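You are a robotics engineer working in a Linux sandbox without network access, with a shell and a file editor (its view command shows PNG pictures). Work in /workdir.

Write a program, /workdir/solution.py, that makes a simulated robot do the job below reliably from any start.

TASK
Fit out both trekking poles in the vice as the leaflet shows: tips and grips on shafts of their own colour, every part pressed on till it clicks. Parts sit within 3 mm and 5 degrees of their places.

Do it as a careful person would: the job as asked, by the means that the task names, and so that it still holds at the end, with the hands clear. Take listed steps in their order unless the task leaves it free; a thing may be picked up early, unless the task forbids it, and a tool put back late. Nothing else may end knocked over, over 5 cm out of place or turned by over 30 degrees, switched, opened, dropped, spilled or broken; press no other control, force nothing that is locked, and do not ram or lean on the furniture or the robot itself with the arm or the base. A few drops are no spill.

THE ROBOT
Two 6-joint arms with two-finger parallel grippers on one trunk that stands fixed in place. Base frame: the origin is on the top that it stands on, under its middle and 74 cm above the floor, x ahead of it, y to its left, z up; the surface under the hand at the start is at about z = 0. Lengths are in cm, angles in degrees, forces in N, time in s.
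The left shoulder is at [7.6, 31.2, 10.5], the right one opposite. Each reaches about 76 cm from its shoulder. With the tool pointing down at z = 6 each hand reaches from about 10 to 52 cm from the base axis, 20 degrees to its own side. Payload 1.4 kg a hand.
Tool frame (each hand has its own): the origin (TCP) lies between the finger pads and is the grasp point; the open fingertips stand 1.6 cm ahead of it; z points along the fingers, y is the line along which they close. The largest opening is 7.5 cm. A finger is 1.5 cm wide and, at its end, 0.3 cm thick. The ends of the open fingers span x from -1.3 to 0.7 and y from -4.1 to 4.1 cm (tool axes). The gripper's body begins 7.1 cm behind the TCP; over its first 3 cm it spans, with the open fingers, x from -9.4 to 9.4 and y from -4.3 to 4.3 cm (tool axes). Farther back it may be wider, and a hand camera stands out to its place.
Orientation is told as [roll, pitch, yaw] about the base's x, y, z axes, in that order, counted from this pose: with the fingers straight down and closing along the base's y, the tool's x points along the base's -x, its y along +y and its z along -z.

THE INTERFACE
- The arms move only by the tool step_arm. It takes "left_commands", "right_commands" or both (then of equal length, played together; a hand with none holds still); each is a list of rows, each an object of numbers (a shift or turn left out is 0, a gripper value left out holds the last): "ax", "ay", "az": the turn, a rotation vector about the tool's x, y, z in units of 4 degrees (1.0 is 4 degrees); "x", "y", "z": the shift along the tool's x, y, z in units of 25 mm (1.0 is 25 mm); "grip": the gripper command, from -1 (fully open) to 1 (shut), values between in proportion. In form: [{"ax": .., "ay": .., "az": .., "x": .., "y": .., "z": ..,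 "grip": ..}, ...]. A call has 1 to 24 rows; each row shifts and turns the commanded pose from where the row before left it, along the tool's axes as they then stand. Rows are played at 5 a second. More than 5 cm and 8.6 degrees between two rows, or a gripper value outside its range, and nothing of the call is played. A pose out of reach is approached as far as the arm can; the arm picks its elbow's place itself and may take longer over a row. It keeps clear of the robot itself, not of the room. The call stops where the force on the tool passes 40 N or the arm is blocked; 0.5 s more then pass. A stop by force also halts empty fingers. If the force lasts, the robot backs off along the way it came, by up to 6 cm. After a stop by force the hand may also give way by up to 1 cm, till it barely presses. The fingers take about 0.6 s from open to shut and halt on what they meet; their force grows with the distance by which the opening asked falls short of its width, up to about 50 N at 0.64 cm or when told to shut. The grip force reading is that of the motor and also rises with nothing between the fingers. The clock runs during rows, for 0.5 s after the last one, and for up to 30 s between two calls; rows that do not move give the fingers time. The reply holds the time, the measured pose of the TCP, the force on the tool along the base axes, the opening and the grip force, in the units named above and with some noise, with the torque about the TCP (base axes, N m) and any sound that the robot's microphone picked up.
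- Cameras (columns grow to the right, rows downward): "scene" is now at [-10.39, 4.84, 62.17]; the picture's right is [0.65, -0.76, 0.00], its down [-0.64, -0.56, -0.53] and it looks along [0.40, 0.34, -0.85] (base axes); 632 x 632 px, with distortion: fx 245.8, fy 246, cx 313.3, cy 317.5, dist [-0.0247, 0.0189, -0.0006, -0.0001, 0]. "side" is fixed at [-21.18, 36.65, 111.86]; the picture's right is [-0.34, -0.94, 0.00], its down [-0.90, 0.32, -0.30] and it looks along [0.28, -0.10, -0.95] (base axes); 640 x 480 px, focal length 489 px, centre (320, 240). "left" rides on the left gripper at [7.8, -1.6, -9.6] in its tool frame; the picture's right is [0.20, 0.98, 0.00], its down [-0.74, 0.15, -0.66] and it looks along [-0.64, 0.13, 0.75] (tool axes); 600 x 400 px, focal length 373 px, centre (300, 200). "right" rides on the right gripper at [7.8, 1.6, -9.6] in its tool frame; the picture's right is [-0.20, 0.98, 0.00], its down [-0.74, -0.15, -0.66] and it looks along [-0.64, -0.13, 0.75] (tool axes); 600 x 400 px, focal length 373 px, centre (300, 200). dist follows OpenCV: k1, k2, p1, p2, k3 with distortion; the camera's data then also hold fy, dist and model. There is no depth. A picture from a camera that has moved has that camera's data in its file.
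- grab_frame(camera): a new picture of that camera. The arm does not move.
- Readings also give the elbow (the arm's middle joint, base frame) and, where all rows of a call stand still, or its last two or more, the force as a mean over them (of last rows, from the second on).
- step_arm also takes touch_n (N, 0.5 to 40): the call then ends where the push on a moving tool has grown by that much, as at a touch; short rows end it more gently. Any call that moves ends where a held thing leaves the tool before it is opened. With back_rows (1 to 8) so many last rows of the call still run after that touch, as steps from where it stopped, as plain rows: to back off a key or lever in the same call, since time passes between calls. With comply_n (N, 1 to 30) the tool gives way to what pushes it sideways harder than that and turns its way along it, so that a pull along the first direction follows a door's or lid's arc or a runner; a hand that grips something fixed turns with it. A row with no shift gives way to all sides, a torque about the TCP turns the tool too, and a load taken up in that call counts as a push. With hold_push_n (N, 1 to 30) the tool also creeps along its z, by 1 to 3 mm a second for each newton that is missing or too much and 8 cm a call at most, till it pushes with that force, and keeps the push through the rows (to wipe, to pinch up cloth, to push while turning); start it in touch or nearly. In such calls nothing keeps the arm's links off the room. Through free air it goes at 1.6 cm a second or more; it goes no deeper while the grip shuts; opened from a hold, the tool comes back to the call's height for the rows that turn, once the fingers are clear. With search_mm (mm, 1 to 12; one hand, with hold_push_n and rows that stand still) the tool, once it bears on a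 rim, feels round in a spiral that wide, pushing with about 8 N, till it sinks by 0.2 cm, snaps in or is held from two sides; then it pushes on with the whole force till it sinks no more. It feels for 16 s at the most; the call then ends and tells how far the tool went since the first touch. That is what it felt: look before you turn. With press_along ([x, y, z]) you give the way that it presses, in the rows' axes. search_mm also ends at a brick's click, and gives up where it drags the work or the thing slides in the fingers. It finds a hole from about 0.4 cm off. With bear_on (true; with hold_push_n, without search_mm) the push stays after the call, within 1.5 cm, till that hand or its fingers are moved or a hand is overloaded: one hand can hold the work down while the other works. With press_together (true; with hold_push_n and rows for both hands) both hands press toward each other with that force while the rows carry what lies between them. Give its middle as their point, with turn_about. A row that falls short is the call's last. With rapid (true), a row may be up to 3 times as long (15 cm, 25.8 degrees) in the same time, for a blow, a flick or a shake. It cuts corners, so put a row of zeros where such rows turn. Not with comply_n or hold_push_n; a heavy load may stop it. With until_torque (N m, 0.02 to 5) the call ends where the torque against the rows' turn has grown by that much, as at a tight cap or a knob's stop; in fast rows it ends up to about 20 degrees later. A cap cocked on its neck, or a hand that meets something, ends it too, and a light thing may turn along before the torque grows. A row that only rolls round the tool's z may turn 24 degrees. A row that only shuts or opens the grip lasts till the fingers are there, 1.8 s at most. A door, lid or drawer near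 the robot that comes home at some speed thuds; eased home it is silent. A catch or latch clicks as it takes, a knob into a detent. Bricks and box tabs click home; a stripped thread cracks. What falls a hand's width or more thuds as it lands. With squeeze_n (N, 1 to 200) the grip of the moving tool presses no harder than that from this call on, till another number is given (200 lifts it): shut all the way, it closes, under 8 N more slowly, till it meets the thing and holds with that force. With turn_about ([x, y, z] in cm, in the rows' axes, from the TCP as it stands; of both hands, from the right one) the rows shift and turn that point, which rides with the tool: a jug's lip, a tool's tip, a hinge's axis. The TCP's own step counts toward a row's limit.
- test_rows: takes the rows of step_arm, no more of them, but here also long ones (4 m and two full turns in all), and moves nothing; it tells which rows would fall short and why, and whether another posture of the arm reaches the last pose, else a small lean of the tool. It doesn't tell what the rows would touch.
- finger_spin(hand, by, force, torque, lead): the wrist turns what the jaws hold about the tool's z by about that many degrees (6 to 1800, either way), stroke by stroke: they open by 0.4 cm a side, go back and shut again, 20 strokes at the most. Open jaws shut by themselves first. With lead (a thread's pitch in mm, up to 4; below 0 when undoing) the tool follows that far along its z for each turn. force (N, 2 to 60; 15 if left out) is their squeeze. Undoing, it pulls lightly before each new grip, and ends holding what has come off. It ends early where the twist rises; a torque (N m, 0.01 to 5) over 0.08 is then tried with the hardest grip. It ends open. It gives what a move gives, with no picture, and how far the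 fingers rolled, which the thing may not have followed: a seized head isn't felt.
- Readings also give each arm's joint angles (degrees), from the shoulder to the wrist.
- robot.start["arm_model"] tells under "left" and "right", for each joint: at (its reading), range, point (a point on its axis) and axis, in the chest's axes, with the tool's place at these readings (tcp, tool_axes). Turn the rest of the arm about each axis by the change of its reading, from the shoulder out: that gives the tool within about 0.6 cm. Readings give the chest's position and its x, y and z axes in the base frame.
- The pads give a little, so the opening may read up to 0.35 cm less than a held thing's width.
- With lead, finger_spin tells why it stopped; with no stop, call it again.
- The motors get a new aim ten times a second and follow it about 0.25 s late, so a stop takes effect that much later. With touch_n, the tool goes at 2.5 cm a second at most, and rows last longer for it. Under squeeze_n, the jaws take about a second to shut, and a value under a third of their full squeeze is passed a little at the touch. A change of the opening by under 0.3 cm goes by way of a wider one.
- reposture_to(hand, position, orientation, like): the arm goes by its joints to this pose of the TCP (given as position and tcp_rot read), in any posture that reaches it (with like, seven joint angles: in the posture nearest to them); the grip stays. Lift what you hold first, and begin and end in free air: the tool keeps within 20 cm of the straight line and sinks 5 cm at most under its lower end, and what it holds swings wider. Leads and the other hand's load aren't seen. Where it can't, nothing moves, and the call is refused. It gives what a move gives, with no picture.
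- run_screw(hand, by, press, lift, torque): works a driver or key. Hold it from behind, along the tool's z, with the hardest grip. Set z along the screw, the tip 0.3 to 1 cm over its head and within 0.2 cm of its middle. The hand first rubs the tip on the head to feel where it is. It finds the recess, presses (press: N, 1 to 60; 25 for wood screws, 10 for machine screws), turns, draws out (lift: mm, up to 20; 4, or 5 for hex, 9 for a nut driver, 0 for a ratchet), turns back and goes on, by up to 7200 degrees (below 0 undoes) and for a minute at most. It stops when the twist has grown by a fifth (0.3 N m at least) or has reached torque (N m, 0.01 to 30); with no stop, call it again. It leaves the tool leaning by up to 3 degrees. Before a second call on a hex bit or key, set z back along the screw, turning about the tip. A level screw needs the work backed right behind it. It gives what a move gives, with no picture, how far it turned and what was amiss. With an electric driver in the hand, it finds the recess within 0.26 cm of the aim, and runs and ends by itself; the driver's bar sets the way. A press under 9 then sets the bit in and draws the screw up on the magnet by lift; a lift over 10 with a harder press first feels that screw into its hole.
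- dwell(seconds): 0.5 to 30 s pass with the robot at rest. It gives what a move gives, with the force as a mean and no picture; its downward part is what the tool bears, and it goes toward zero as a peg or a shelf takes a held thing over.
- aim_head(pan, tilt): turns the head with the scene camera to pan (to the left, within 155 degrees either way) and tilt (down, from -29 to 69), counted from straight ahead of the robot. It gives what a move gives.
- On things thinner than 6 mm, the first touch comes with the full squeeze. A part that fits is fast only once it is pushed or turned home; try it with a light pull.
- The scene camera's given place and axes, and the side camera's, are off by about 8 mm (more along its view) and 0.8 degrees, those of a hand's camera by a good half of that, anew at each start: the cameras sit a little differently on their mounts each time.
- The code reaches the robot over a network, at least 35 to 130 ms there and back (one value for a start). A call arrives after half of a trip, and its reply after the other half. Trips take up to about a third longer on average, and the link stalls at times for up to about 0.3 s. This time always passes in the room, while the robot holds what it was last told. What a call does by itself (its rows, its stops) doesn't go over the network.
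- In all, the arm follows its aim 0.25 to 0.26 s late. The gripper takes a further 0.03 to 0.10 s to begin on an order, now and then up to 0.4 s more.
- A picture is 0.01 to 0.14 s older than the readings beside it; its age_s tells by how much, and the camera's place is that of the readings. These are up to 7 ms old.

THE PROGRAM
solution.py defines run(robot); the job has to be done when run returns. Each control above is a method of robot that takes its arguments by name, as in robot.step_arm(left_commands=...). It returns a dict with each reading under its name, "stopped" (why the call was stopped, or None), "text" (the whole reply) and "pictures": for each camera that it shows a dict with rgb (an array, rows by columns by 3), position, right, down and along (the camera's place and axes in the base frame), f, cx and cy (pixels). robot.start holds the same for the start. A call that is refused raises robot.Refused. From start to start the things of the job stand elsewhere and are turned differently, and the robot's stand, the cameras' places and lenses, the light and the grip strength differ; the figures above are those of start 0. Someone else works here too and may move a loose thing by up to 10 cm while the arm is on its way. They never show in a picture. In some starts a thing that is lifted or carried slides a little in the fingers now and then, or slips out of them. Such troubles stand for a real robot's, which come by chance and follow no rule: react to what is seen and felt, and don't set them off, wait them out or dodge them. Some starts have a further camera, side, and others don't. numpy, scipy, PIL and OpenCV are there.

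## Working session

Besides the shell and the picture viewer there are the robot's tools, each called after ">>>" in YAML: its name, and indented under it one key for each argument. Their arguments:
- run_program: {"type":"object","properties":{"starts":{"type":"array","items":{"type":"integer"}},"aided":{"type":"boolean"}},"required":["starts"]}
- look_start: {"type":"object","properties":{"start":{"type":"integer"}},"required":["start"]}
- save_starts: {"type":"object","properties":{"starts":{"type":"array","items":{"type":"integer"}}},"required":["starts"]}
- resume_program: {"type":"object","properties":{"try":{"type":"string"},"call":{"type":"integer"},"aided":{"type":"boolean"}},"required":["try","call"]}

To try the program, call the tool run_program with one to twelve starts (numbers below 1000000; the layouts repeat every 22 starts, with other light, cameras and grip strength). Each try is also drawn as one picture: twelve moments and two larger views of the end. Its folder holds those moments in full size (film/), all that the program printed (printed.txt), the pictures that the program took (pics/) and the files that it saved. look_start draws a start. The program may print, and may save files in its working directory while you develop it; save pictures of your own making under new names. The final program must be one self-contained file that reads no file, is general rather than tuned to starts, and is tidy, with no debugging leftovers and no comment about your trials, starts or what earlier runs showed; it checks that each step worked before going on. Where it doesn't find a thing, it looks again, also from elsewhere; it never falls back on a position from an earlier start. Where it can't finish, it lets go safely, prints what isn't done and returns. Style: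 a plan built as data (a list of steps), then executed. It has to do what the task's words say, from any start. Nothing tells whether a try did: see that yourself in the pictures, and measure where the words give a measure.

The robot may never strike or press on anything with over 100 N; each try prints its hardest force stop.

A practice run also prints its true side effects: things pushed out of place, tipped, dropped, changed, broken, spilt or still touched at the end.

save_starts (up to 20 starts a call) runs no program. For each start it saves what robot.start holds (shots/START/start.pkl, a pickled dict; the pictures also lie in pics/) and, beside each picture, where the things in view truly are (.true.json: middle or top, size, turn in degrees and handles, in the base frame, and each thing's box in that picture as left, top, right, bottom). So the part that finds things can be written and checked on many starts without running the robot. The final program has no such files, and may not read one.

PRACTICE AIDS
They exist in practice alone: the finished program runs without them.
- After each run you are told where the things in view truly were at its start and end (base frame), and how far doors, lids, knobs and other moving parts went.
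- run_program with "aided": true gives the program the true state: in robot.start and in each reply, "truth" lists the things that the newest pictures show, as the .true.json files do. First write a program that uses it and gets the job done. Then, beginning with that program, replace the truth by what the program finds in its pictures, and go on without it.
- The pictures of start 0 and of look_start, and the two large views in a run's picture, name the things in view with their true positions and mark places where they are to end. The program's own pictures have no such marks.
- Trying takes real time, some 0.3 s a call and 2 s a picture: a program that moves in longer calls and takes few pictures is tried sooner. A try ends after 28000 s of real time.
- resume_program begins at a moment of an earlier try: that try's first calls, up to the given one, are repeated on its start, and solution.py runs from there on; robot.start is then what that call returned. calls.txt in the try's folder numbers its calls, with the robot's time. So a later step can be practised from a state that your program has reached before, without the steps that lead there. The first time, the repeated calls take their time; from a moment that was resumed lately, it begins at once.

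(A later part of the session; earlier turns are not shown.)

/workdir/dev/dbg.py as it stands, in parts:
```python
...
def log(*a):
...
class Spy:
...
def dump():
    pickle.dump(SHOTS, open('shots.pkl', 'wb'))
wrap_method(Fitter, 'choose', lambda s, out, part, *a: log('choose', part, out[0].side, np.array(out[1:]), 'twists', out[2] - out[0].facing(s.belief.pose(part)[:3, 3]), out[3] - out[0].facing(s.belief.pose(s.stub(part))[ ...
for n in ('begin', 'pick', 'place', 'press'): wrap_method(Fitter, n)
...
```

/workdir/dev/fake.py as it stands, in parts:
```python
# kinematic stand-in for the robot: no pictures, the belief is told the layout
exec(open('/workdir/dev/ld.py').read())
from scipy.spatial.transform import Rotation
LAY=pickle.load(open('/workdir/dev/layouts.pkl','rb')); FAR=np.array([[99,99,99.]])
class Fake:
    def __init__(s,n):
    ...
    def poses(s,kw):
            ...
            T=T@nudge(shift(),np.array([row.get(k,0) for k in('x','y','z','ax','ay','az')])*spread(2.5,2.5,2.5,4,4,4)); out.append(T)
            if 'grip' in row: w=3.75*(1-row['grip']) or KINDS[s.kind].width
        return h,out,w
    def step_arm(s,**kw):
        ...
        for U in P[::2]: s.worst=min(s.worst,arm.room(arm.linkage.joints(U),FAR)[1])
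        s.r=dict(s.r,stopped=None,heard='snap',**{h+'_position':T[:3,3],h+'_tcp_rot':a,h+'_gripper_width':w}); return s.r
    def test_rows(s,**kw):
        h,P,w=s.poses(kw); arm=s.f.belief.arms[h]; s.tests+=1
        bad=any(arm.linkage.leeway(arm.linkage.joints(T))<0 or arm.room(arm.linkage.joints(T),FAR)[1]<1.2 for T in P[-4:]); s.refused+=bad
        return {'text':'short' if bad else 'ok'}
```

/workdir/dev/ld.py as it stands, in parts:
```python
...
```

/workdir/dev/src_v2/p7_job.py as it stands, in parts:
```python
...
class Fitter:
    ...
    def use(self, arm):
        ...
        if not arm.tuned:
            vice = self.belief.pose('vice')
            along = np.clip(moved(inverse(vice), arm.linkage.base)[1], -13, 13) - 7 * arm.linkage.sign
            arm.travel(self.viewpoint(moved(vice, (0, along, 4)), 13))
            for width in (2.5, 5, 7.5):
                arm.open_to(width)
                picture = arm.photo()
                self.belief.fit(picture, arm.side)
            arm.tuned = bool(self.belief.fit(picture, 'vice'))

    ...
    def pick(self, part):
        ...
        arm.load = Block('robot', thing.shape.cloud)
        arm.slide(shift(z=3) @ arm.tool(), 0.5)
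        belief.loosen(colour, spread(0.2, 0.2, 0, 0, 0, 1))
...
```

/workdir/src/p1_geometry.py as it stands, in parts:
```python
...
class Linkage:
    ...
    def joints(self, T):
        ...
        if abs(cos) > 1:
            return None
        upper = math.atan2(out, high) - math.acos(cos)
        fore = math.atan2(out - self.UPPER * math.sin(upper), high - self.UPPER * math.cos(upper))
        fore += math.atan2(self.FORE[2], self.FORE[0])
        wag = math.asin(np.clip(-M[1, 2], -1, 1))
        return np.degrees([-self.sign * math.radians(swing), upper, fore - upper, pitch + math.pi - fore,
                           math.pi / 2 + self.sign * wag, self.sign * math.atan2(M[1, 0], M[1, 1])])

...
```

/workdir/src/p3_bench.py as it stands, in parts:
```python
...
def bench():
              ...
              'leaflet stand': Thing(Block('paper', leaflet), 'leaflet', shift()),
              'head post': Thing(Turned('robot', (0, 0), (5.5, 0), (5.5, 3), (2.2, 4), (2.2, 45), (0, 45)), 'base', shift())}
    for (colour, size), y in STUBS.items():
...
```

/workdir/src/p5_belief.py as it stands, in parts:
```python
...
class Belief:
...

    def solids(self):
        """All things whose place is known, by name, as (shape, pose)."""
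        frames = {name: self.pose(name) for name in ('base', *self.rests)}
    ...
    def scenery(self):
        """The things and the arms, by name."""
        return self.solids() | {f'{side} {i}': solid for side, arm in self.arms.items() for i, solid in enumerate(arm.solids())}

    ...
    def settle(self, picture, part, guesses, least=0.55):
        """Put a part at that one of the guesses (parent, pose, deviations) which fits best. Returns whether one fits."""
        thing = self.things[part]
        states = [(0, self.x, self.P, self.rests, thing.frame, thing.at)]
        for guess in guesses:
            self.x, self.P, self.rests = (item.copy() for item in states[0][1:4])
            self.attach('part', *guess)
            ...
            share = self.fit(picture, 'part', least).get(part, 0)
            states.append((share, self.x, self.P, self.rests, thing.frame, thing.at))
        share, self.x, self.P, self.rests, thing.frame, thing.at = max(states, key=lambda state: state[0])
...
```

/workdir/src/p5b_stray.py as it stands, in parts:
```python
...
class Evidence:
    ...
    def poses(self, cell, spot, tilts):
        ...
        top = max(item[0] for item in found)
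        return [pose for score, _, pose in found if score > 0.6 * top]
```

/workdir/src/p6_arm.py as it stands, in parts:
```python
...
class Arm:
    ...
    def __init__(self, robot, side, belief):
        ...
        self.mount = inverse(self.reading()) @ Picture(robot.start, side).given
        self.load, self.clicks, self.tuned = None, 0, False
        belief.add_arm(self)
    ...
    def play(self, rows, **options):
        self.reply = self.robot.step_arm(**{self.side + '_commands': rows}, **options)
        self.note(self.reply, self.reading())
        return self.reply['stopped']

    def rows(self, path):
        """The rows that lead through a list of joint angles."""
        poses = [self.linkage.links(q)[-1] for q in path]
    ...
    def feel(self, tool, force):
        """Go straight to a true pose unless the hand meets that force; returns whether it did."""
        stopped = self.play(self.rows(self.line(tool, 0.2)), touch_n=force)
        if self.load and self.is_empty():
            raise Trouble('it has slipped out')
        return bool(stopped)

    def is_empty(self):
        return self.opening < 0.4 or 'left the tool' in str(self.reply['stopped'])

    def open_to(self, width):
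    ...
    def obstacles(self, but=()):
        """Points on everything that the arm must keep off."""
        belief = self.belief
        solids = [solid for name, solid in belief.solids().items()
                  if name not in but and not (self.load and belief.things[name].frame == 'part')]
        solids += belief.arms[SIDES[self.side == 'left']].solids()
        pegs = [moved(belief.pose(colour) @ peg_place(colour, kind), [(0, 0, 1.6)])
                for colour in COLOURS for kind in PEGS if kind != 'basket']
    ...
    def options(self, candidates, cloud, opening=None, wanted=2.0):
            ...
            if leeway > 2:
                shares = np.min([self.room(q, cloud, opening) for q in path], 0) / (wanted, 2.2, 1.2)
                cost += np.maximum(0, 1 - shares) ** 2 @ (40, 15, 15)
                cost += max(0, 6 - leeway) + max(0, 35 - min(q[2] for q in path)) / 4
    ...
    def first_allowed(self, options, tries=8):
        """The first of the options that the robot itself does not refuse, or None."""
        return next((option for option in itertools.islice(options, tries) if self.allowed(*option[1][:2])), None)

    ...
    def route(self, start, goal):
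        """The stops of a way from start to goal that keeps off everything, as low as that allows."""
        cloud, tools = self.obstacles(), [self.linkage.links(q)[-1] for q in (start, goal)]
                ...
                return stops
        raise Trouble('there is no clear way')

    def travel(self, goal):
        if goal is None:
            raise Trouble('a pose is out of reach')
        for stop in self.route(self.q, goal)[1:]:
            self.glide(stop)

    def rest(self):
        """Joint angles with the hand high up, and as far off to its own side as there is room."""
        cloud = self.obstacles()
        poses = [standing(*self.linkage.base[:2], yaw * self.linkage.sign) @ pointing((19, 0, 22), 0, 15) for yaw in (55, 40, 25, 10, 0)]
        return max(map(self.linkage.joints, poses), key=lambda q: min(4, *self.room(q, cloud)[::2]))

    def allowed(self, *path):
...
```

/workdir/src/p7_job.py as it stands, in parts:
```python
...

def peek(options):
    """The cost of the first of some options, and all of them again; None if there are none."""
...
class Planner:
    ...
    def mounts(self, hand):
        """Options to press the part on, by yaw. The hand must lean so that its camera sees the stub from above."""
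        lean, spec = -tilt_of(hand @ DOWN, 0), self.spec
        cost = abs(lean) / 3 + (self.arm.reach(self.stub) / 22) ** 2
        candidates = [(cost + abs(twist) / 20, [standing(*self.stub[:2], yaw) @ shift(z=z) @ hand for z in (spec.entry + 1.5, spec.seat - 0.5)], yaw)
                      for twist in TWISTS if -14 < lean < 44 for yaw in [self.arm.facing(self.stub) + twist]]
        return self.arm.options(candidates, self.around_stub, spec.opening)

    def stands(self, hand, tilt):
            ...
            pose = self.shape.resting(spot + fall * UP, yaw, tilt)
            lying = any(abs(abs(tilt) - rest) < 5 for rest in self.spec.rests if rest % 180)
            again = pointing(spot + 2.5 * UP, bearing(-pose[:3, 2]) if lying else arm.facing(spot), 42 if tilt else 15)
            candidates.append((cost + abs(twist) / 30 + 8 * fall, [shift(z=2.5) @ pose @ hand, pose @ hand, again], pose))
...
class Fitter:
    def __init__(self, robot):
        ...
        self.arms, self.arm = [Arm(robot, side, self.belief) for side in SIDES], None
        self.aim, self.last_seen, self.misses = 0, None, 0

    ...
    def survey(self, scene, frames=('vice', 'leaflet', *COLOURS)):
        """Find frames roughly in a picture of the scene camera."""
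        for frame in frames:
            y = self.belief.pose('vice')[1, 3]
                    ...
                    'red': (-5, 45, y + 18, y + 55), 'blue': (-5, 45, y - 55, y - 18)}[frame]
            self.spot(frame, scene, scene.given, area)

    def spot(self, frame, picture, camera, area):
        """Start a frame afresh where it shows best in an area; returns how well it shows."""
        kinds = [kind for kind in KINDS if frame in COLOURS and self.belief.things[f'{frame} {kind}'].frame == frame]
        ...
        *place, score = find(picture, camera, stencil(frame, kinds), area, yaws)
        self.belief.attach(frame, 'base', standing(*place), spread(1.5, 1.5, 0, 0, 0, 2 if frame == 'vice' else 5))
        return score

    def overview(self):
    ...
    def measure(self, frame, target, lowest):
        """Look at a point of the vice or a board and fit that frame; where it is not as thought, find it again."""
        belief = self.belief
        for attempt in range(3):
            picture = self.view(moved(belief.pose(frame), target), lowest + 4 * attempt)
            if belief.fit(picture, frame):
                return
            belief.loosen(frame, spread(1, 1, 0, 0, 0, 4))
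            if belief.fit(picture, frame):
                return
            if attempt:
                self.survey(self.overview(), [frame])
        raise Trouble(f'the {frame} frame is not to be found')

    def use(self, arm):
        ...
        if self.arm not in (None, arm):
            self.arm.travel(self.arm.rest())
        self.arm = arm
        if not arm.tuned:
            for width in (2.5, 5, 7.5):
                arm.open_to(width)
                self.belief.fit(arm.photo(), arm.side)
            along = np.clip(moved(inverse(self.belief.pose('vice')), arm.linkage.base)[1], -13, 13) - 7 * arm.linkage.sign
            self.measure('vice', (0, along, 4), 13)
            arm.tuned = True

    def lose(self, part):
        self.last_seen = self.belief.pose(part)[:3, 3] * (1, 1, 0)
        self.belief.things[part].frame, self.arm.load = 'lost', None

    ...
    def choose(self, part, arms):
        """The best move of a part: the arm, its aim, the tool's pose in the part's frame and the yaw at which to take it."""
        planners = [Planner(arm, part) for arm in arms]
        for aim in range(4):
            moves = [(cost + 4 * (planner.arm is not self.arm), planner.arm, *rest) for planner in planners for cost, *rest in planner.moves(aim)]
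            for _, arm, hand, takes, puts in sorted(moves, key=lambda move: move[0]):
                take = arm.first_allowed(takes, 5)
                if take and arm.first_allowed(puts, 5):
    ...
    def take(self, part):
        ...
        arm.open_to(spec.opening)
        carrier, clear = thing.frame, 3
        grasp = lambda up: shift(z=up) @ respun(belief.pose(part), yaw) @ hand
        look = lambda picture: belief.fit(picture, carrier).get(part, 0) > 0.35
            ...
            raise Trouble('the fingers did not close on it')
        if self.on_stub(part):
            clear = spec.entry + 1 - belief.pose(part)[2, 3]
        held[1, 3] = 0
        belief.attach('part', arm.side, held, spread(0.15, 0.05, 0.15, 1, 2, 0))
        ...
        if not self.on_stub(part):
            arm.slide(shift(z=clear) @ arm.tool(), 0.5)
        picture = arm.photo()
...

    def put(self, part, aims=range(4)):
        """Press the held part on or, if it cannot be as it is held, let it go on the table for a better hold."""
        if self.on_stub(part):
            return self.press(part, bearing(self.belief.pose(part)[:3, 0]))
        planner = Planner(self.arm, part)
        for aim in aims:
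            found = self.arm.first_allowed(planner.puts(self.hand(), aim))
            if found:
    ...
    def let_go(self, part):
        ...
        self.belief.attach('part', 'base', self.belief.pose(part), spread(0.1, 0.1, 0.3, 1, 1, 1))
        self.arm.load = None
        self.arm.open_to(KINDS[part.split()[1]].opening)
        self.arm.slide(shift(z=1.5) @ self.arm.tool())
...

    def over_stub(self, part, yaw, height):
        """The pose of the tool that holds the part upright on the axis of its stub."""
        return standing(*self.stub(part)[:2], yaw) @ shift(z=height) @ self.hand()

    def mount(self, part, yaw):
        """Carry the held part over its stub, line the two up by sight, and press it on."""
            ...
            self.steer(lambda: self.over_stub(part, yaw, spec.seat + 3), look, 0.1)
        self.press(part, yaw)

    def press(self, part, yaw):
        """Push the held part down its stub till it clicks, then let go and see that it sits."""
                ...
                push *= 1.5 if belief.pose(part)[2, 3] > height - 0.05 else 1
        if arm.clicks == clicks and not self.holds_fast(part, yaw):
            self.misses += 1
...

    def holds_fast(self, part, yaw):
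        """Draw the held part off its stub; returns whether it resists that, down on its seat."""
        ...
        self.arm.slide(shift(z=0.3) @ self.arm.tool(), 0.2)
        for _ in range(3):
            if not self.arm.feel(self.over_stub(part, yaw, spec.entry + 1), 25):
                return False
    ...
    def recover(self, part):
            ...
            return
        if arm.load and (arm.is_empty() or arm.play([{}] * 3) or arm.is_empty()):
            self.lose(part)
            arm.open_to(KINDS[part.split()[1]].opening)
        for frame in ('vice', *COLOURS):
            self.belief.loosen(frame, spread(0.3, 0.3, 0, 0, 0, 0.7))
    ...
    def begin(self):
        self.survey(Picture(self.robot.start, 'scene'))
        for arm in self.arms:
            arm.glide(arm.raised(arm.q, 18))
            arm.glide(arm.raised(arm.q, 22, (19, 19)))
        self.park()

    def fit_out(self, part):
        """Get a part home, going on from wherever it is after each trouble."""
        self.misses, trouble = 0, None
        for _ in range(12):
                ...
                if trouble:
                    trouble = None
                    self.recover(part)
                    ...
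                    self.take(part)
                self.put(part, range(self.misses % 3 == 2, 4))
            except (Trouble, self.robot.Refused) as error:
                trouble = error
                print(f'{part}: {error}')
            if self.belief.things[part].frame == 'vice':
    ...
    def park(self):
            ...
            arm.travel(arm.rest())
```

```bash
cd /workdir; cat > dev/ed.py <<'EOF'
def sub(p,a,b):
    p='/workdir/'+p if '/' in p else __import__('glob').glob(f'/workdir/src/{p}_*.py')[0]
    s=open(p).read(); assert s.count(a)==1,(p,s.count(a),a); open(p,'w').write(s.replace(a,b))
EOF
python3 - <<'EOF'
exec(open('/workdir/dev/ed.py').read())
sub('p6','''        stopped = self.play(self.rows(self.line(tool, 0.2)), touch_n=force)
        if self.load and self.is_empty():
            raise Trouble('it has slipped out')
        return bool(stopped)

    def is_empty(self):
        return self.opening < 0.4 or 'left the tool' in str(self.reply['stopped'])
''','''        return bool(self.play(self.rows(self.line(tool, 0.2)), touch_n=force))
''')
sub('p6','''        self.note(self.reply, self.reading())
        return''','''        self.note(self.reply, self.reading())
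        if self.load and (self.opening < 0.3 or 'left the tool' in str(self.reply['stopped'])):
            self.load = None
            raise Trouble('it has slipped out of the fingers')
        return''')
sub('p7','''            lying = any(abs(abs(tilt) - rest) < 5 for rest in self.spec.rests if rest % 180)
            again = pointing(spot + 2.5 * UP, bearing(-pose[:3, 2]) if lying else arm.facing(spot), 42 if tilt else 15)''',
'''            again = pointing(spot + 2.5 * UP, bearing(-pose[:3, 2]) if tilt % 180 else arm.facing(spot), 42 if tilt else 15)''')
sub('p7','''        carrier, clear = thing.frame, 3
''','''        carrier = thing.frame
''')
sub('p7','''        if self.on_stub(part):
            clear = spec.entry + 1 - belief.pose(part)[2, 3]
''','')
sub('p7','shift(z=clear)','shift(z=3)')
sub('p7','''        for _ in range(3):
            if not self.arm.feel(self.over_stub(part, yaw, spec.entry + 1), 25):''','''        for _ in range(2):
            if not self.arm.feel(self.over_stub(part, yaw, spec.entry + 1), 18):''')
sub('p7','''            if belief.fit(picture, frame):
                return
            belief.loosen(frame, spread(1, 1, 0, 0, 0, 4))
            if belief.fit(picture, frame):
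                return
            if attempt:
                self.survey(self.overview(), [frame])
''','''            if fits(picture):
                return
            x, y, _ = belief.pose(frame)[:3, 3]
            if self.spot(frame, picture, belief.pose(picture.camera), (x - 13, x + 13, y - 13, y + 13)) and fits(picture):
                return
            self.survey(self.overview(), [frame])
''')
sub('p7','''        belief = self.belief
        for attempt in range(3):''','''        belief = self.belief
        fits = lambda picture: np.median([*belief.fit(picture, frame).values()] or [0]) > 0.5
        for attempt in range(3):''')
sub('p7','''        self.belief.attach(frame, 'base', standing(*place), spread(1.5, 1.5, 0, 0, 0, 2 if frame == 'vice' else 5))
        return score
''','''        if score > 0.45 or frame not in self.belief.rests:
            self.belief.attach(frame, 'base', standing(*place), spread(1.5, 1.5, 0, 0, 0, 2 if frame == 'vice' else 5))
        return score > 0.45
''')
sub('p7','''returns how well it shows.''','''returns whether it shows well.''')
sub('p7','''        """Find frames roughly in a picture of the scene camera."""
        for frame in frames:''','''        """Find frames roughly in a picture of the scene camera; returns whether all of them show well."""
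        found = []
        for frame in frames:''')
sub('p7','''            self.spot(frame, scene, scene.given, area)
''','''            found.append(self.spot(frame, scene, scene.given, area))
        return all(found)
''')
sub('p7','''            for width in (2.5, 5, 7.5):
                arm.open_to(width)
                self.belief.fit(arm.photo(), arm.side)
            along = np.clip(moved(inverse(self.belief.pose('vice')), arm.linkage.base)[1], -13, 13) - 7 * arm.linkage.sign
            self.measure('vice', (0, along, 4), 13)
''','''            vice = self.belief.pose('vice')
            target = 0, np.clip(moved(inverse(vice), arm.linkage.base)[1], -13, 13) - 7 * arm.linkage.sign, 4
            self.view(moved(vice, target), 13)
            for width in (2.5, 5, 7.5):
                arm.open_to(width)
                self.belief.fit(arm.photo(), arm.side)
            self.measure('vice', target, 13)
''')
sub('p7','''    def put(self, part, aims=range(4)):
        """Press the held part on or, if it cannot be as it is held, let it go on the table for a better hold."""
        if self.on_stub(part):
            return self.press(part, bearing(self.belief.pose(part)[:3, 0]))
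        planner = Planner(self.arm, part)
        for aim in aims:
''','''    def put(self, part):
        """Press the held part on or, if that does not work as it is held, let it go on the table for a better hold."""
        if self.on_stub(part):
            return self.press(part, bearing(self.belief.pose(part)[:3, 0]))
        planner = Planner(self.arm, part)
        for aim in range(1 if self.misses >= 2 else 0, 4):
''')
sub('p7','''        self.arm.load = None
        self.arm.open_to(KINDS''','''        self.arm.load, self.misses = None, 0
        self.arm.open_to(KINDS''')
sub('p7','''        if arm.load and (arm.is_empty() or arm.play([{}] * 3) or arm.is_empty()):
            self.lose(part)
            arm.open_to(KINDS[part.split()[1]].opening)
''','''        if self.belief.things[part].frame == 'part' and self.belief.rests['part'][0] in SIDES and not arm.load:
            self.lose(part)
''')
sub('p7','''        self.belief.things[part].frame, self.arm.load = 'lost', None''','''        self.belief.things[part].frame = 'lost\'''')
sub('p7','''        self.survey(Picture(self.robot.start, 'scene'))
''','''        sure = self.survey(Picture(self.robot.start, 'scene'))
''')
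sub('p7','''(19, 19)))
        self.park()
''','''(19, 19)))
        self.park()
        if not sure:
            self.survey(self.overview())
''')
sub('p7','''        self.misses, trouble = 0, None''','''        trouble = None''')
sub('p7','''self.put(part, range(self.misses % 3 == 2, 4))''','''self.put(part)''')
sub('p7','''self.aim, self.last_seen, self.misses = 0, None, 0''','''self.last_seen, self.misses = None, 0''')
s=open('/workdir/src/p7_job.py').read()
s+='''
    def give_up(self):
        """Lay down what is held and take the hands clear, as far as that can be done."""
        self.misses = 2
        held = [part for part in PARTS if self.belief.things[part].frame == 'part' and self.arm.load]
        for step in [functools.partial(self.let_go if self.on_stub(part) else self.put, part) for part in held] + [self.park]:
            try:
                step()
            except (Trouble, self.robot.Refused) as error:
                print(f'While giving up: {error}')


PLAN = ([('survey the bench', Fitter.begin)]
        + [(f'fit the {part}', Fitter.fit_out, part) for part in PARTS]
        + [('take the hands clear', Fitter.park)])


def run(robot):
    fitter = Fitter(robot)
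    for index, (name, step, *arguments) in enumerate(PLAN):
        try:
            step(fitter, *arguments)
        except (Trouble, robot.Refused) as error:
            print(f'Could not {name}: {error}.')
            fitter.give_up()
            print('Not done:', ', '.join(left[0] for left in PLAN[index:]))
            return
    print('Both poles are fitted out.')
'''
open('/workdir/src/p7_job.py','w').write(s)
sub('p5','''        for guess in guesses:
''','''        for rank, guess in enumerate(guesses):
''')
sub('p5','''states.append((share, self.x''','''states.append((share - 0.03 * rank, self.x''')
sub('p5','''that one of the guesses (parent, pose, deviations) which fits best. Returns whether one fits."""''','''the best fit from guesses (parent, pose, deviations), the likeliest first. Returns whether one fits."""''')
sub('p5b','''return [pose for score, _, pose in found if score > 0.6 * top]''','''return [pose for score, _, pose in sorted(found, key=lambda item: -item[0]) if score > 0.6 * top]''')
# harness
s=open('/workdir/dev/dbg.py').read()
s=s[:s.index("wrap_method(Fitter, 'choose'")]
s+='''wrap_method(Fitter, 'choose', lambda s, out, part, *a: log('choose', part, out[0].side, 'aim', out[1], 'lean %.0f hold %.1f' % (-tilt_of(out[2] @ DOWN, 0), out[2][2, 3]), 'twist %.0f' % wrapped(out[3] - out[0].facing(s.belief.pose(part)[:3, 3]))))
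for n in ('take', 'mount', 'press', 'set_down', 'seek', 'examine', 'lose', 'recover', 'holds_fast', 'overview', 'measure'): wrap_method(Fitter, n)
for n in ('take', 'seek', 'let_go'): wrap_method(Fitter, n, lambda s, out, part: report(s, part))
wrap_method(Fitter, 'spot', lambda s, out, frame, *a: log('spot', frame, out, s.belief.pose(frame)[:2, 3]))
wrap_method(Evidence, 'patches', lambda s, out: log('patches', [spot for _, spot in out]))
wrap_method(Arm, 'route', lambda s, out, *a: log('route', np.array([s.linkage.links(q)[-1][2, 3] for q in out])))
_evidence = Evidence.__init__
def evidence(self, belief, picture, shape):
    SHOTS.append(dict(id=picture.given, jpg=picture.jpg, shot=picture.meta, camera=picture.camera, marks=[], truth=TRUTH.get('all'), before=snapshot(belief),
                      lost=[n for n, t in belief.things.items() if t.shape is shape][0]))
    log(f'    pic{len(SHOTS) - 1} evidence'); _evidence(self, belief, picture, shape)
Evidence.__init__ = evidence
def print(*a, file=None, _print=print):
    _print(*a, file=LOG)
_run = run
def run(robot):
    t0 = time.time()
    try: _run(Spy(robot))
    except Exception: log(traceback.format_exc()); __import__('sys').stdout.write('CRASH\\n')
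    finally: log('real time', time.time() - t0); dump()
'''
open('/workdir/dev/dbg.py','w').write(s)
EOF
cat > dev/t_plan.py <<'EOF'
exec(open('/workdir/dev/fake.py').read())
Belief.fit=lambda s,p,fr,*a:{n:1 for n,t in s.things.items() if t.frame==fr}; Arm.photo=lambda s:None
def who(s,q):
    B=s.belief; F=B.links(s.side,q); hand=s.body.finger_solids(F['tool'],s.opening)+[(b,F['tool']) for b in s.body.hand]+[(b,F[n]) for n,b in s.body.links.items()]+([(s.load,F['tool']@B.rests['part'][1])] if s.load else [])
    return min((round(float(b.gap(moved(inverse(T)@B.pose(nm),t.shape.cloud)).min()),1),'ffffffrmscUFL'[i],nm) for i,(b,T) in enumerate(hand) for nm,t in B.things.items() if t.frame!='part'),round(float(s.room(q,FAR)[1]),1)
_route=Arm.route
def route(s,a,b):
    try: o=_route(s,a,b)
    except Trouble:
        cloud=s.obstacles(); print('\n  q',a.round(),b.round(),'tcp',s.linkage.links(a)[-1][:3,3],s.linkage.links(b)[-1][:3,3],s.room(a,cloud),s.room(b,cloud))
        for h in(19,25):
            st=[a,s.raised(a,min(h,s.linkage.links(a)[-1][2,3]+7)),s.raised(a,h,(15,18)),s.raised(b,h,(15,18)),s.raised(b,min(h,s.linkage.links(b)[-1][2,3]+7)),b]
            print('  ',h,[who(s,min(s.sweep(u,v,1.5),key=lambda q:s.room(q,cloud).min())) for u,v in zip(st,st[1:]) if u is not v])
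        raise SystemExit
    s.robot.tops.append(max(s.linkage.links(q)[-1][2,3] for q in o)); return o
Arm.route=route
_choose=Fitter.choose
def choose(s,part,arms):
    o=_choose(s,part,arms); s.robot.kind=part.split()[1]; s.last=o; return o
Fitter.choose=choose
_take=Fitter.take
def take(s,part):
    _take(s,part); arm,aim,hand,yaw=s.last; c,k=part.split()
    print(f'{c[0]}{k[0]}{arm.side[0].upper()}{"*"*aim} {-tilt_of(hand@DOWN,0):.0f}/{wrapped(yaw-arm.facing(s.belief.pose(part)[:3,3])):.0f}',end=' ')
Fitter.take=take
def start(n):
    R=Fake(n); f=R.f=Fitter(R); off=shift(*np.random.default_rng(n).normal(0,.4,2))
    def survey(*a):
        for k in('vice','red','blue','leaflet'): f.belief.attach(k,'base',off@standing(*LAY[n][k]),np.zeros(6))
        return True
    f.survey=survey; return R,f
if __name__=='__main__':
  for n in eval(sys.argv[1]):
    R,f=start(n); t0=time.time(); print(n,end=': '); 
    try:
        for name,step,*a in PLAN: step(f,*a)
    except (Trouble,SystemExit) as t: print('TROUBLE',t,end=' ')
    print(f'| {R.tests}/{R.refused} own {R.worst:.1f} top {max(R.tops):.0f} {time.time()-t0:.0f}s',flush=True)
EOF
sed -i "s/or KINDS\[s.kind\].width/or {'tip':1.6,'basket':5,'foot':2.5,'grip':3.1,'cap':3.5}[s.kind]/; s/^class Fake:/class Fake:\n    class Refused(Exception): pass/; s/heard='snap',/heard='snap' if 'touch_n' in kw else None,/" dev/fake.py
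export OMP_NUM_THREADS=1; (python3 dev/t_plan.py "[20,10,15]" > /tmp/a.txt 2>&1 &  python3 dev/t_plan.py "[14,16,1]" > /tmp/b.txt 2>&1; wait); cut -c1-400 /tmp/a.txt /tmp/b.txt
```

```text
20: rtR 5/63 btR -0/-112 rbR -0/-21 bbR* -20/21 bbR* -15/-0 bbR* -15/-0 bbR* -15/-0 bbR* -15/-0 bbR* -15/-0 bbR* -15/-0 bbR* -15/-0 bbR* -15/-0 bbR* -15/-0 bbR* -15/-0 bbR* -15/-0 TROUBLE it cannot be brought onto its stub | 103/22 own 2.1 top 22 132s
10: rtL -0/63 btL -0/-35 rbL 10/56 bbL -0/35 rfL 20/-0 bfL 10/21 rgL 15/-28 bgL -0/0 rcL 35/56 bcL 10/0 | 74/10 own 1.8 top 25 84s
15: rtL -0/-105 btR -0/-98 rbL 5/84 bbR 10/-21 rfR 20/-7 bfR 15/35 rgR 20/-0 bgR* -15/0 bgR* -15/-0 bgR* -15/-0 bgR* -15/-0 bgR* -15/-0 bgR* -15/-0 bgR* -15/-0 bgR* -15/-0 bgR* -15/-0 bgR* -15/-0 bgR* -15/-0 bgR* -15/-0 TROUBLE it cannot be brought onto its stub | 364/214 own 2.0 top 22 268s
14: rtR -0/105 btR 5/-49 rbR -0/7 bbR* -0/28 bbR* 5/-0 bbR* 5/-0 bbR* 5/-0 bbR* 5/-0 bbR* 5/-0 bbR* 5/-0 bbR* 5/-0 bbR* 5/-0 bbR* 5/-0 bbR* 5/-0 bbR* 5/-0 TROUBLE it cannot be brought onto its stub | 118/24 own 2.1 top 22 195s
16: rtL -0/-77 btR -0/-49 rbR 5/-7 bbR 5/7 rfR 5/-28 bfR 15/7 rgR 5/-14 bgR 15/-21 
  q [84. 27. 58. 82. 89.  1.] [88. 29. 80. 61. 97. 56.] tcp [ 9.59  8.88 17.82] [ 5.95 11.41  6.33] [3.92 5.   2.97] [1.22 5.   1.32]
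   19 [((2.9, 'F', 'head post'), 5.0), ((1.7, 'f', 'head post'), 5.0), ((2.3, 'f', 'head post'), 5.0), ((-1.2, 'c', 'head post'), 5.0), ((0.9, 'F', 'head post'), 5.0)]
   25 [((2.8, 'F', 'head post'), 5.0), ((1.6, 'f', 'head post'), 5.0), ((2.5, 'f', 'head post'), 5.0), ((-2.3, 'F', 'head post'), 5.0), ((0.9, 'F', 'head post'), 5.0)]
TROUBLE  | 69/10 own 1.8 top 22 110s
1: rtL -0/-77 btR -0/-91 rbR 10/14 bbR 5/-21 rfR 5/-0 bfR 15/0 rgR 5/14 bgR 15/0 rcR 10/-0 bcR 35/42 | 76/10 own 2.1 top 22 96s
```

```bash
cd /workdir; cat > dev/t_near.py <<'EOF'
__name__='x'; exec(open('/workdir/dev/t_plan.py').read())
R,f=start(20); f.survey(); f.belief.attach('vice','base',standing(16,-27,0),np.zeros(6)); arm=f.arms[1]; arm.opening=6.4
stub=f.stub('blue basket'); cloud=Planner(arm,'blue basket').around_stub
for lean in range(0,36,5):
    row=[]
    for tw in (-70,-56,-42,-28,-14,0,14,28,42,56,70):
        hand=holding(1.2,lean); P=[standing(*stub[:2],arm.facing(stub)+tw)@shift(z=z)@hand for z in (14.5,13.4,6.5)]
        L=arm.linkage; E=f.belief.x[f.belief.ERRORS['right']]
        def J(T):
            t=L.joints(inverse(L.stand(E))@T); return t-L.play(t,E)
        Q=[J(T) for T in P]; r=arm.room(Q[2],cloud)
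        row.append('%3.0f/%4.1f/%4.1f'%(L.leeway(Q[0]),r[0],r[1]))
    print(lean,' '.join(row))
print(Q[0],Q[2])
EOF
python3 dev/t_near.py
```

```text
0  -5/ 3.8/ 0.1  -4/ 3.8/ 0.6  -4/ 3.8/ 1.6  -3/ 3.3/ 1.3  -3/ 3.8/ 0.7  -3/ 3.8/ 0.5  -3/ 3.8/ 0.6  -3/ 3.8/ 0.6  -4/ 3.2/ 0.7  -5/ 3.8/ 0.5  -5/ 3.8/ 0.0
5  -5/ 3.5/-0.2  -3/ 3.5/ 0.2  -2/ 3.5/ 1.2  -2/ 3.5/ 1.3  -1/ 3.5/ 0.6  -1/ 3.5/ 0.1  -1/ 3.6/ 0.0  -2/ 3.5/ 0.3  -2/ 3.3/ 1.0  -4/ 3.5/ 0.2  -5/ 3.5/-0.2
10  -5/ 3.2/-0.5  -3/ 3.2/-0.1  -1/ 3.2/ 0.7  -0/ 3.2/ 1.6   1/ 3.2/ 0.4   1/ 3.2/-0.1   1/ 3.3/-0.2  -0/ 3.2/ 0.3  -1/ 3.3/ 0.5  -3/ 3.2/-0.2  -5/ 3.2/-0.4
15  -6/ 3.0/-0.6  -3/ 3.0/-0.3  -0/ 3.0/ 0.2   1/ 3.1/ 1.2   2/ 3.0/-0.0   3/ 3.0/-0.4   2/ 3.0/-0.2   1/ 3.0/-0.0  -1/ 3.0/ 0.0  -3/ 3.0/-0.6  -6/ 3.0/-0.7
20  -7/ 2.8/-0.6  -4/ 2.9/-0.6  -0/ 2.8/-0.3   2/ 2.8/ 0.6   4/ 2.8/-0.6   5/ 2.8/-0.7   4/ 2.8/-0.6   2/ 2.8/-0.5  -1/ 2.8/-0.3  -4/ 2.8/-0.4  -8/ 2.9/-0.6
25 -10/ 2.7/-0.6  -6/ 2.7/-0.5  -1/ 2.7/-0.3   3/ 2.8/-0.1   6/ 2.7/-0.5   7/ 2.6/-1.1   6/ 2.7/-1.1   2/ 2.6/-0.6  -2/ 2.7/-0.5  -6/ 2.7/-0.5 -10/ 2.7/-0.6
30 -14/ 2.7/-0.6  -9/ 2.6/-0.6  -4/ 2.5/-0.6   1/ 2.7/-0.3   7/ 2.7/-0.2   9/ 2.5/-1.0   6/ 2.6/-1.0   1/ 2.5/-0.4  -5/ 2.6/-0.5 -10/ 2.6/-0.6 -14/ 2.8/-0.7
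35 -18/ 2.4/-0.7 -14/ 2.6/-0.6  -9/ 2.6/-0.6  -3/ 2.4/-0.6   6/ 2.4/-0.7  10/ 2.5/-0.8   5/ 2.5/-0.7  -3/ 2.5/-0.7 -10/ 2.6/-0.6 -14/ 2.4/-0.7 -18/ 2.5/-0.8
[ -49.61  -34.09  120.55  105.88   58.38 -114.98] [ -50.25  -37.01  140.13   89.6    58.54 -115.7 ]
```

```bash
cd /workdir; python3 - <<'EOF'
exec(open('/workdir/dev/ed.py').read())
sub('p3','(2.2, 4), (2.2, 45)','(2.7, 4), (2.7, 45)')
sub('p6','''    def solids(self):
        return self.body.solids(self.belief.links(self.side, self.q), self.opening)''','''    def solids(self, q):
        return self.body.solids(self.belief.links(self.side, q), self.opening)''')
sub('p5','enumerate(arm.solids())','enumerate(arm.solids(arm.q))')
sub('p6','''        """Points on everything that the arm must keep off."""
        belief = self.belief
''','''        """Points on everything that the arm must keep off. While it works, the other arm rests."""
        belief, other = self.belief, self.belief.arms[SIDES[self.side == 'left']]
''')
sub('p6','''        solids += belief.arms[SIDES[self.side == 'left']].solids()
''','''        solids += other.solids(other.resting)
''')
sub('p6','''        self.load, self.clicks, self.tuned = None, 0, False''','''        self.resting, self.load, self.clicks, self.tuned = self.q, None, 0, False''')
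sub('p6','''    def rest(self):
        """Joint angles with the hand high up, and as far off to its own side as there is room."""
''','''    def rest(self):
        """Take the hand high up, and as far off to its own side as there is room."""
''')
sub('p6','''        return max(map(self.linkage.joints, poses), key=lambda q: min(4, *self.room(q, cloud)[::2]))
''','''        self.resting = max(map(self.linkage.joints, poses), key=lambda q: min(4, *self.room(q, cloud)[::2]))
        if np.abs(self.q - self.resting).max() > 3:
            self.travel(self.resting)
''')
sub('p6','''(wanted, 2.2, 1.2)
                cost += np.maximum(0, 1 - shares) ** 2 @ (40, 15, 15)''','''(wanted, 2.2, 2.2)
                cost += np.maximum(0, 1 - shares) ** 2 @ (40, 15, 30)''')
sub('p6','''        """The first of the options that the robot itself does not refuse, or None."""
        return next((option for option in itertools.islice(options, tries) if self.allowed(*option[1][:2])), None)''',
'''        """The first of the options that the robot itself does not refuse and to which there is a way, or None."""
        for option in itertools.islice(options, tries):
            if self.allowed(*option[1][:2]) and self.route(self.q, option[1][0]):
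                return option
        return None''')
sub('p6','''        """The stops of a way from start to goal that keeps off everything, as low as that allows."""''','''        """The stops of a way from start to goal that keeps off everything, as low as that allows; None if there is none."""''')
sub('p6','''        raise Trouble('there is no clear way')

    def travel(self, goal):
        if goal is None:
            raise Trouble('a pose is out of reach')
        for stop in self.route(self.q, goal)[1:]:''','''        return None

    def travel(self, goal):
        stops = goal is not None and self.route(self.q, goal)
        if not stops:
            raise Trouble('there is no clear way')
        for stop in stops[1:]:''')
sub('p7','''self.arm.travel(self.arm.rest())''','''self.arm.rest()''')
sub('p7','''            arm.travel(arm.rest())''','''            arm.rest()''')
sub('p7','''                take = arm.first_allowed(takes, 5)''','''                if arm is not self.arm:
                    self.park()
                take = arm.first_allowed(takes, 5)''')
sub('p7','''            moves = [(cost + 4 * (planner.arm is not self.arm), planner.arm, *rest) for planner in planners for cost, *rest in planner.moves(aim)]''',
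'''            moves = [(cost + 4 * (planner.arm is not self.arm) + 2 * self.troubles * self.belief.random.normal(), planner.arm, *rest)
                     for planner in planners for cost, *rest in planner.moves(aim)]''')
sub('p7','''the tool's pose in the part's frame and the yaw at which to take it."""''','''the tool's pose in the part's frame and the yaw at which to take it.

        The more troubles there have been with the part, the more the choice varies.
        """''')
sub('p7','''self.last_seen, self.misses = None, 0''','''self.last_seen, self.troubles, self.misses = None, 0, 0''')
sub('p7','''        trouble = None
        for _ in range(12):''','''        self.troubles, trouble = 0, None
        for _ in range(12):''')
sub('p7','''                trouble = error
''','''                self.troubles, trouble = self.troubles + 1, error
''')
# threading with a slant
sub('p7','''def peek(options):''','''def threading(stub, spec, way, height):
    """The pose of a part at a height over its stub.

    The way is (yaw, swing, slant): well above its seat, a loose ring may be swung and slanted to spare the wrist.
    """
    yaw, swing, slant = way
    share = np.interp(height - spec.seat, (3, 6), (0, 1))
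    return standing(*stub[:2], yaw + share * swing) @ shift(z=height + 0.8) @ turn('y', -share * slant) @ shift(z=-0.8)


def peek(options):''')
sub('p7','''        """Options to press the part on, by yaw. The hand must lean so that its camera sees the stub from above."""
        lean, spec = -tilt_of(hand @ DOWN, 0), self.spec
        cost = abs(lean) / 3 + (self.arm.reach(self.stub) / 22) ** 2
        candidates = [(cost + abs(twist) / 20, [standing(*self.stub[:2], yaw) @ shift(z=z) @ hand for z in (spec.entry + 1.5, spec.seat - 0.5)], yaw)
                      for twist in TWISTS if -14 < lean < 44 for yaw in [self.arm.facing(self.stub) + twist]]
        return''','''        """Options to press the part on, by way. The hand must lean so that its camera sees the stub from above."""
        lean, spec, candidates = -tilt_of(hand @ DOWN, 0), self.spec, []
        for twist, slant in itertools.product(TWISTS if -14 < lean < 44 else (), (0, 9) if spec.entry > spec.seat + 6 else (0,)):
            way = self.arm.facing(self.stub) + twist, -np.clip(twist, -4 * slant, 4 * slant), slant
            cost = abs(lean) / 3 + abs(twist) / 20 + slant / 2 + (self.arm.reach(self.stub) / 22) ** 2
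            candidates.append((cost, [threading(self.stub, spec, way, z) @ hand for z in (spec.entry + 1.5, spec.seat - 0.5)], way))
        return''')
s=open('/workdir/src/p7_job.py').read()
s=s.replace("self.over_stub(part, yaw,","self.over_stub(part, way,").replace("def over_stub(self, part, yaw,","def over_stub(self, part, way,").replace("def mount(self, part, yaw)","def mount(self, part, way)").replace("self.press(part, yaw)","self.press(part, way)").replace("def press(self, part, yaw)","def press(self, part, way)").replace("holds_fast(part, yaw)","holds_fast(part, way)").replace("holds_fast(self, part, yaw)","holds_fast(self, part, way)")
open('/workdir/src/p7_job.py','w').write(s)
sub('p7','''        """The pose of the tool that holds the part upright on the axis of its stub."""
        return standing(*self.stub(part)[:2], yaw) @ shift(z=height) @ self.hand()''','''        """The pose of the tool that holds the part at a height over its stub."""
        return threading(self.stub(part), KINDS[part.split()[1]], way, height) @ self.hand()''')
sub('p7','''self.press(part, bearing(self.belief.pose(part)[:3, 0]))''','''self.press(part, (bearing(self.belief.pose(part)[:3, 0]), 0, 0))''')
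sub('dev/dbg.py','''for q in out])))''','''for q in out or ()])))''')
s=open('/workdir/dev/t_plan.py').read()
a=s.index('_route=Arm.route'); b=s.index('Arm.route=route')
s=s[:a]+'''_route=Arm.route
def route(s,a,b):
    o=_route(s,a,b)
    if o is None: print('[no way]',end=' ')
    else: s.robot.tops.append(max(s.linkage.links(q)[-1][2,3] for q in o))
    return o
'''+s[b:]
s=s.replace("Fitter.take=take","Fitter.take=take\n_mount=Fitter.mount\ndef mount(s,part,way):\n    print('>%.0f%s'%(way[0]-s.arm.facing(s.stub(part)),'s' if way[2] else ''),end=' '); _mount(s,part,way)\nFitter.mount=mount")
open('/workdir/dev/t_plan.py','w').write(s)
EOF
sed -i 's/FAR)\[1\]<1.2/FAR)[1]<0.8/' dev/fake.py
export OMP_NUM_THREADS=1; (python3 dev/t_plan.py "[20,15]" > /tmp/a.txt 2>&1 &  python3 dev/t_plan.py "[14,16]" > /tmp/b.txt 2>&1; wait); cut -c1-400 /tmp/a.txt /tmp/b.txt
```

```text
20: rtR 5/63 >0 btR -0/-112 >-35 rbR -0/-21 >0 bbR 5/28 >-35s rfR 5/-7 >0 bfR 20/28 >-14 rgR 25/-0 >-35 bgR -0/0 >-35 rcR 30/-0 >-21 bcR 35/0 >28 | 62/0 own 1.7 top 28 175s
15: rtL -0/-105 >0 btR -0/-98 >0 rbL 5/84 >0 bbR 5/28 >0 rfR 20/-7 >0 bfR 15/35 >0 rgR 25/-0 >-14 bgR 20/-28 >-21 rcR 15/-7 >0 bcR 35/-21 >0 | 64/0 own 1.4 top 22 155s
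14: rtR -0/105 >0 btR 5/-49 >-35 rbR -0/7 >0 bbR 5/21 >-35s rfR 5/-0 >0 bfR 20/14 >-7 rgR 5/-0 >0 bgR 5/0 >-21 rcR 30/-0 >-14 bcR 20/0 >7 | 62/0 own 1.8 top 25 170s
16: rtR -0/56 >0 btR -0/-49 >0 rbR 5/-7 >0 bbR -0/14 >0s rfR 5/-28 >0 bfR 15/7 >0 rgR -0/63 >0 bgR 20/-21 >-21 rcR 25/63 >0 bcR 35/-35 >0 | 62/0 own 1.5 top 25 166s
```

```bash
cd /workdir; cat src/p*.py dev/dbg.py > solution.py; python3 -c "import ast;ast.parse(open('/workdir/solution.py').read())"; ls src/p*.py | tr '\n' ' '
```

```text
src/p1_geometry.py src/p2_solids.py src/p3_bench.py src/p4_pictures.py src/p5_belief.py src/p5b_stray.py src/p6_arm.py src/p7_job.py 
```

>>> run_program:
  starts: [15,20,10,9]
  aided: true

```text
start 15: the program ran to its end; ended at 653 s after 317 calls; force stops 1, the hardest at 45 N; side effects: none; picture: runs/014_start15/film.png
truly, at the start (base frame, cm): red pole tip middle [21.7, 13.8, 4.6], turned -98.0 degrees; mud basket middle [28.0, 19.0, 1.8], turned -98.0 degrees; rubber foot middle [21.5, 19.9, 2.8], turned -98.0 degrees; red pole grip middle [28.1, 13.0, 7.0], turned -98.0 degrees; grip cap middle [16.3, 17.1, 2.0], turned -98.0 degrees; blue pole tip middle [3.1, -46.5, 4.6], turned -81.0 degrees; mud basket middle [9.4, -51.5, 1.8], turned -81.0 degrees; rubber foot middle [3.0, -52.5, 2.8], turned -81.0 degrees; blue pole grip middle [9.5, -45.5, 7.0], turned -81.0 degrees; grip cap middle [-2.3, -49.8, 2.0], turned -81.0 degrees; leaflet middle [39.0, -28.0, 13.3], turned -81.0 degrees; left peg board middle [23.1, 16.7, 1.3], turned -98.0 degrees; right peg board middle [4.5, -49.3, 1.3], turned -81.0 degrees
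truly, at the end (base frame, cm): red pole tip middle [16.1, -3.5, 9.4], turned -20.0 degrees; mud basket middle [16.0, -3.5, 7.8], turned 145.0 degrees; rubber foot middle [21.4, 16.4, 2.8], turned -99.0 degrees; red pole grip middle [28.1, 13.0, 7.0], turned -98.0 degrees; grip cap middle [16.3, 17.1, 2.0], turned -98.0 degrees; blue pole tip middle [16.1, -21.4, 9.4], turned 146.0 degrees; mud basket middle [16.0, -21.5, 7.9], turned 3.0 degrees; rubber foot middle [3.0, -52.5, 2.8], turned -81.0 degrees; blue pole grip middle [9.5, -45.5, 7.0], turned -81.0 degrees; grip cap middle [-2.3, -49.8, 2.0], turned -81.0 degrees; leaflet middle [39.0, -28.0, 13.3], turned -81.0 degrees; left peg board middle [23.1, 16.7, 1.3], turned -98.0 degrees; right peg board middle [4.5, -49.3, 1.3], turned -81.0 degrees

start 20: the program ran to its end; ended at 670 s after 415 calls; force stops 0; side effects: none; picture: runs/014_start20/film.png
truly, at the start (base frame, cm): red pole tip middle [21.9, 3.3, 4.6], turned -105.0 degrees; mud basket middle [28.7, 7.7, 1.8], turned -105.0 degrees; rubber foot middle [22.5, 9.3, 2.8], turned -105.0 degrees; red pole grip middle [28.2, 1.6, 7.0], turned -105.0 degrees; grip cap middle [16.9, 7.2, 2.0], turned -105.0 degrees; blue pole tip middle [2.4, -53.8, 4.6], turned -87.0 degrees; mud basket middle [8.2, -59.5, 1.8], turned -87.0 degrees; rubber foot middle [1.7, -59.8, 2.8], turned -87.0 degrees; blue pole grip middle [8.9, -53.4, 7.0], turned -87.0 degrees; grip cap middle [-3.3, -56.5, 2.0], turned -87.0 degrees; leaflet middle [39.9, -33.2, 13.3], turned -82.0 degrees; left peg board middle [23.6, 5.9, 1.3], turned -105.0 degrees; right peg board middle [3.6, -56.7, 1.3], turned -87.0 degrees
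truly, at the end (base frame, cm): red pole tip middle [16.0, -13.5, 9.4], turned 164.0 degrees; mud basket middle [16.0, -13.5, 7.8], turned -84.0 degrees; rubber foot middle [16.1, -13.6, 12.4], turned -133.0 degrees; red pole grip middle [16.0, -22.5, 10.5], turned -123.0 degrees; grip cap middle [16.0, -22.5, 16.5], turned -148.0 degrees; blue pole tip middle [16.0, -31.5, 9.4], turned 87.0 degrees; mud basket middle [16.0, -31.5, 7.8], turned -24.0 degrees; rubber foot middle [16.0, -31.5, 12.4], turned -27.0 degrees; blue pole grip middle [16.0, -40.5, 10.5], turned -52.0 degrees; grip cap middle [16.0, -40.5, 16.5], turned -33.0 degrees; leaflet middle [39.9, -33.2, 13.3], turned -82.0 degrees; left peg board middle [23.7, 5.9, 1.3], turned -105.0 degrees; right peg board middle [3.6, -56.7, 1.3], turned -87.0 degrees

start 10: the program ran to its end; ended at 661 s after 452 calls; force stops 0; side effects: none; picture: runs/014_start10/film.png
truly, at the start (base frame, cm): red pole tip middle [5.0, 45.3, 4.6], turned -62.0 degrees; mud basket middle [7.1, 53.2, 1.8], turned -62.0 degrees; rubber foot middle [1.3, 50.2, 2.8], turned -62.0 degrees; red pole grip middle [10.7, 48.3, 7.0], turned -62.0 degrees; grip cap middle [-1.3, 44.8, 2.0], turned -62.0 degrees; blue pole tip middle [16.6, -7.2, 4.6], turned -68.0 degrees; mud basket middle [24.0, -10.7, 1.8], turned -68.0 degrees; rubber foot middle [18.0, -13.2, 2.8], turned -68.0 degrees; blue pole grip middle [22.7, -4.8, 7.0], turned -68.0 degrees; grip cap middle [12.2, -11.7, 2.0], turned -68.0 degrees; leaflet middle [37.2, 33.8, 13.3], turned -83.0 degrees; left peg board middle [4.5, 48.4, 1.3], turned -62.0 degrees; right peg board middle [18.7, -9.6, 1.3], turned -68.0 degrees
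truly, at the end (base frame, cm): red pole tip middle [16.0, 36.5, 9.4], turned -46.0 degrees; mud basket middle [16.0, 36.5, 7.8], turned -123.0 degrees; rubber foot middle [16.0, 36.6, 12.4], turned -131.0 degrees; red pole grip middle [16.0, 27.5, 10.5], turned -124.0 degrees; grip cap middle [16.0, 27.5, 16.5], turned -121.0 degrees; blue pole tip middle [16.0, 18.5, 9.4], turned -9.0 degrees; mud basket middle [16.0, 18.5, 7.8], turned -85.0 degrees; rubber foot middle [16.0, 18.5, 12.4], turned -63.0 degrees; blue pole grip middle [16.0, 9.5, 10.5], turned -67.0 degrees; grip cap middle [16.0, 9.5, 16.5], turned -51.0 degrees; left peg board middle [4.5, 48.4, 1.3], turned -62.0 degrees; leaflet middle [37.2, 33.8, 13.3], turned -83.0 degrees; right peg board middle [18.7, -9.6, 1.3], turned -68.0 degrees

start 9: the program ran to its end; ended at 661 s after 410 calls; force stops 0; side effects: none; picture: runs/014_start9/film.png
truly, at the start (base frame, cm): red pole tip middle [11.3, 54.1, 4.6], turned -72.0 degrees; mud basket middle [14.7, 61.5, 1.8], turned -72.0 degrees; rubber foot middle [8.5, 59.5, 2.8], turned -72.0 degrees; red pole grip middle [17.5, 56.0, 7.0], turned -72.0 degrees; grip cap middle [5.0, 54.6, 2.0], turned -72.0 degrees; blue pole tip middle [24.4, -5.6, 4.6], turned -125.0 degrees; mud basket middle [25.5, -13.6, 1.8], turned -125.0 degrees; rubber foot middle [20.1, -9.9, 2.8], turned -125.0 degrees; blue pole grip middle [29.7, -9.3, 7.0], turned -125.0 degrees; grip cap middle [18.2, -4.3, 2.0], turned -125.0 degrees; leaflet middle [38.4, 29.1, 13.3], turned -99.0 degrees; right peg board middle [23.5, -8.6, 1.3], turned -125.0 degrees; left peg board middle [11.3, 57.2, 1.3], turned -72.0 degrees
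truly, at the end (base frame, cm): red pole tip middle [16.0, 36.5, 9.4], turned 178.0 degrees; mud basket middle [16.0, 36.5, 7.8], turned -94.0 degrees; rubber foot middle [15.9, 36.5, 12.4], turned -127.0 degrees; red pole grip middle [16.0, 27.5, 10.5], turned -135.0 degrees; grip cap middle [16.0, 27.5, 16.5], turned 170.0 degrees; blue pole tip middle [16.0, 18.5, 9.4], turned -16.0 degrees; mud basket middle [16.0, 18.5, 7.9], turned -33.0 degrees; rubber foot middle [16.1, 18.5, 12.5], turned -106.0 degrees; blue pole grip middle [16.0, 9.5, 10.5], turned -130.0 degrees; grip cap middle [16.0, 9.5, 16.5], turned -126.0 degrees; left peg board middle [11.4, 57.2, 1.3], turned -72.0 degrees; leaflet middle [38.4, 29.1, 13.3], turned -99.0 degrees; right peg board middle [23.5, -8.6, 1.3], turned -125.0 degrees
```

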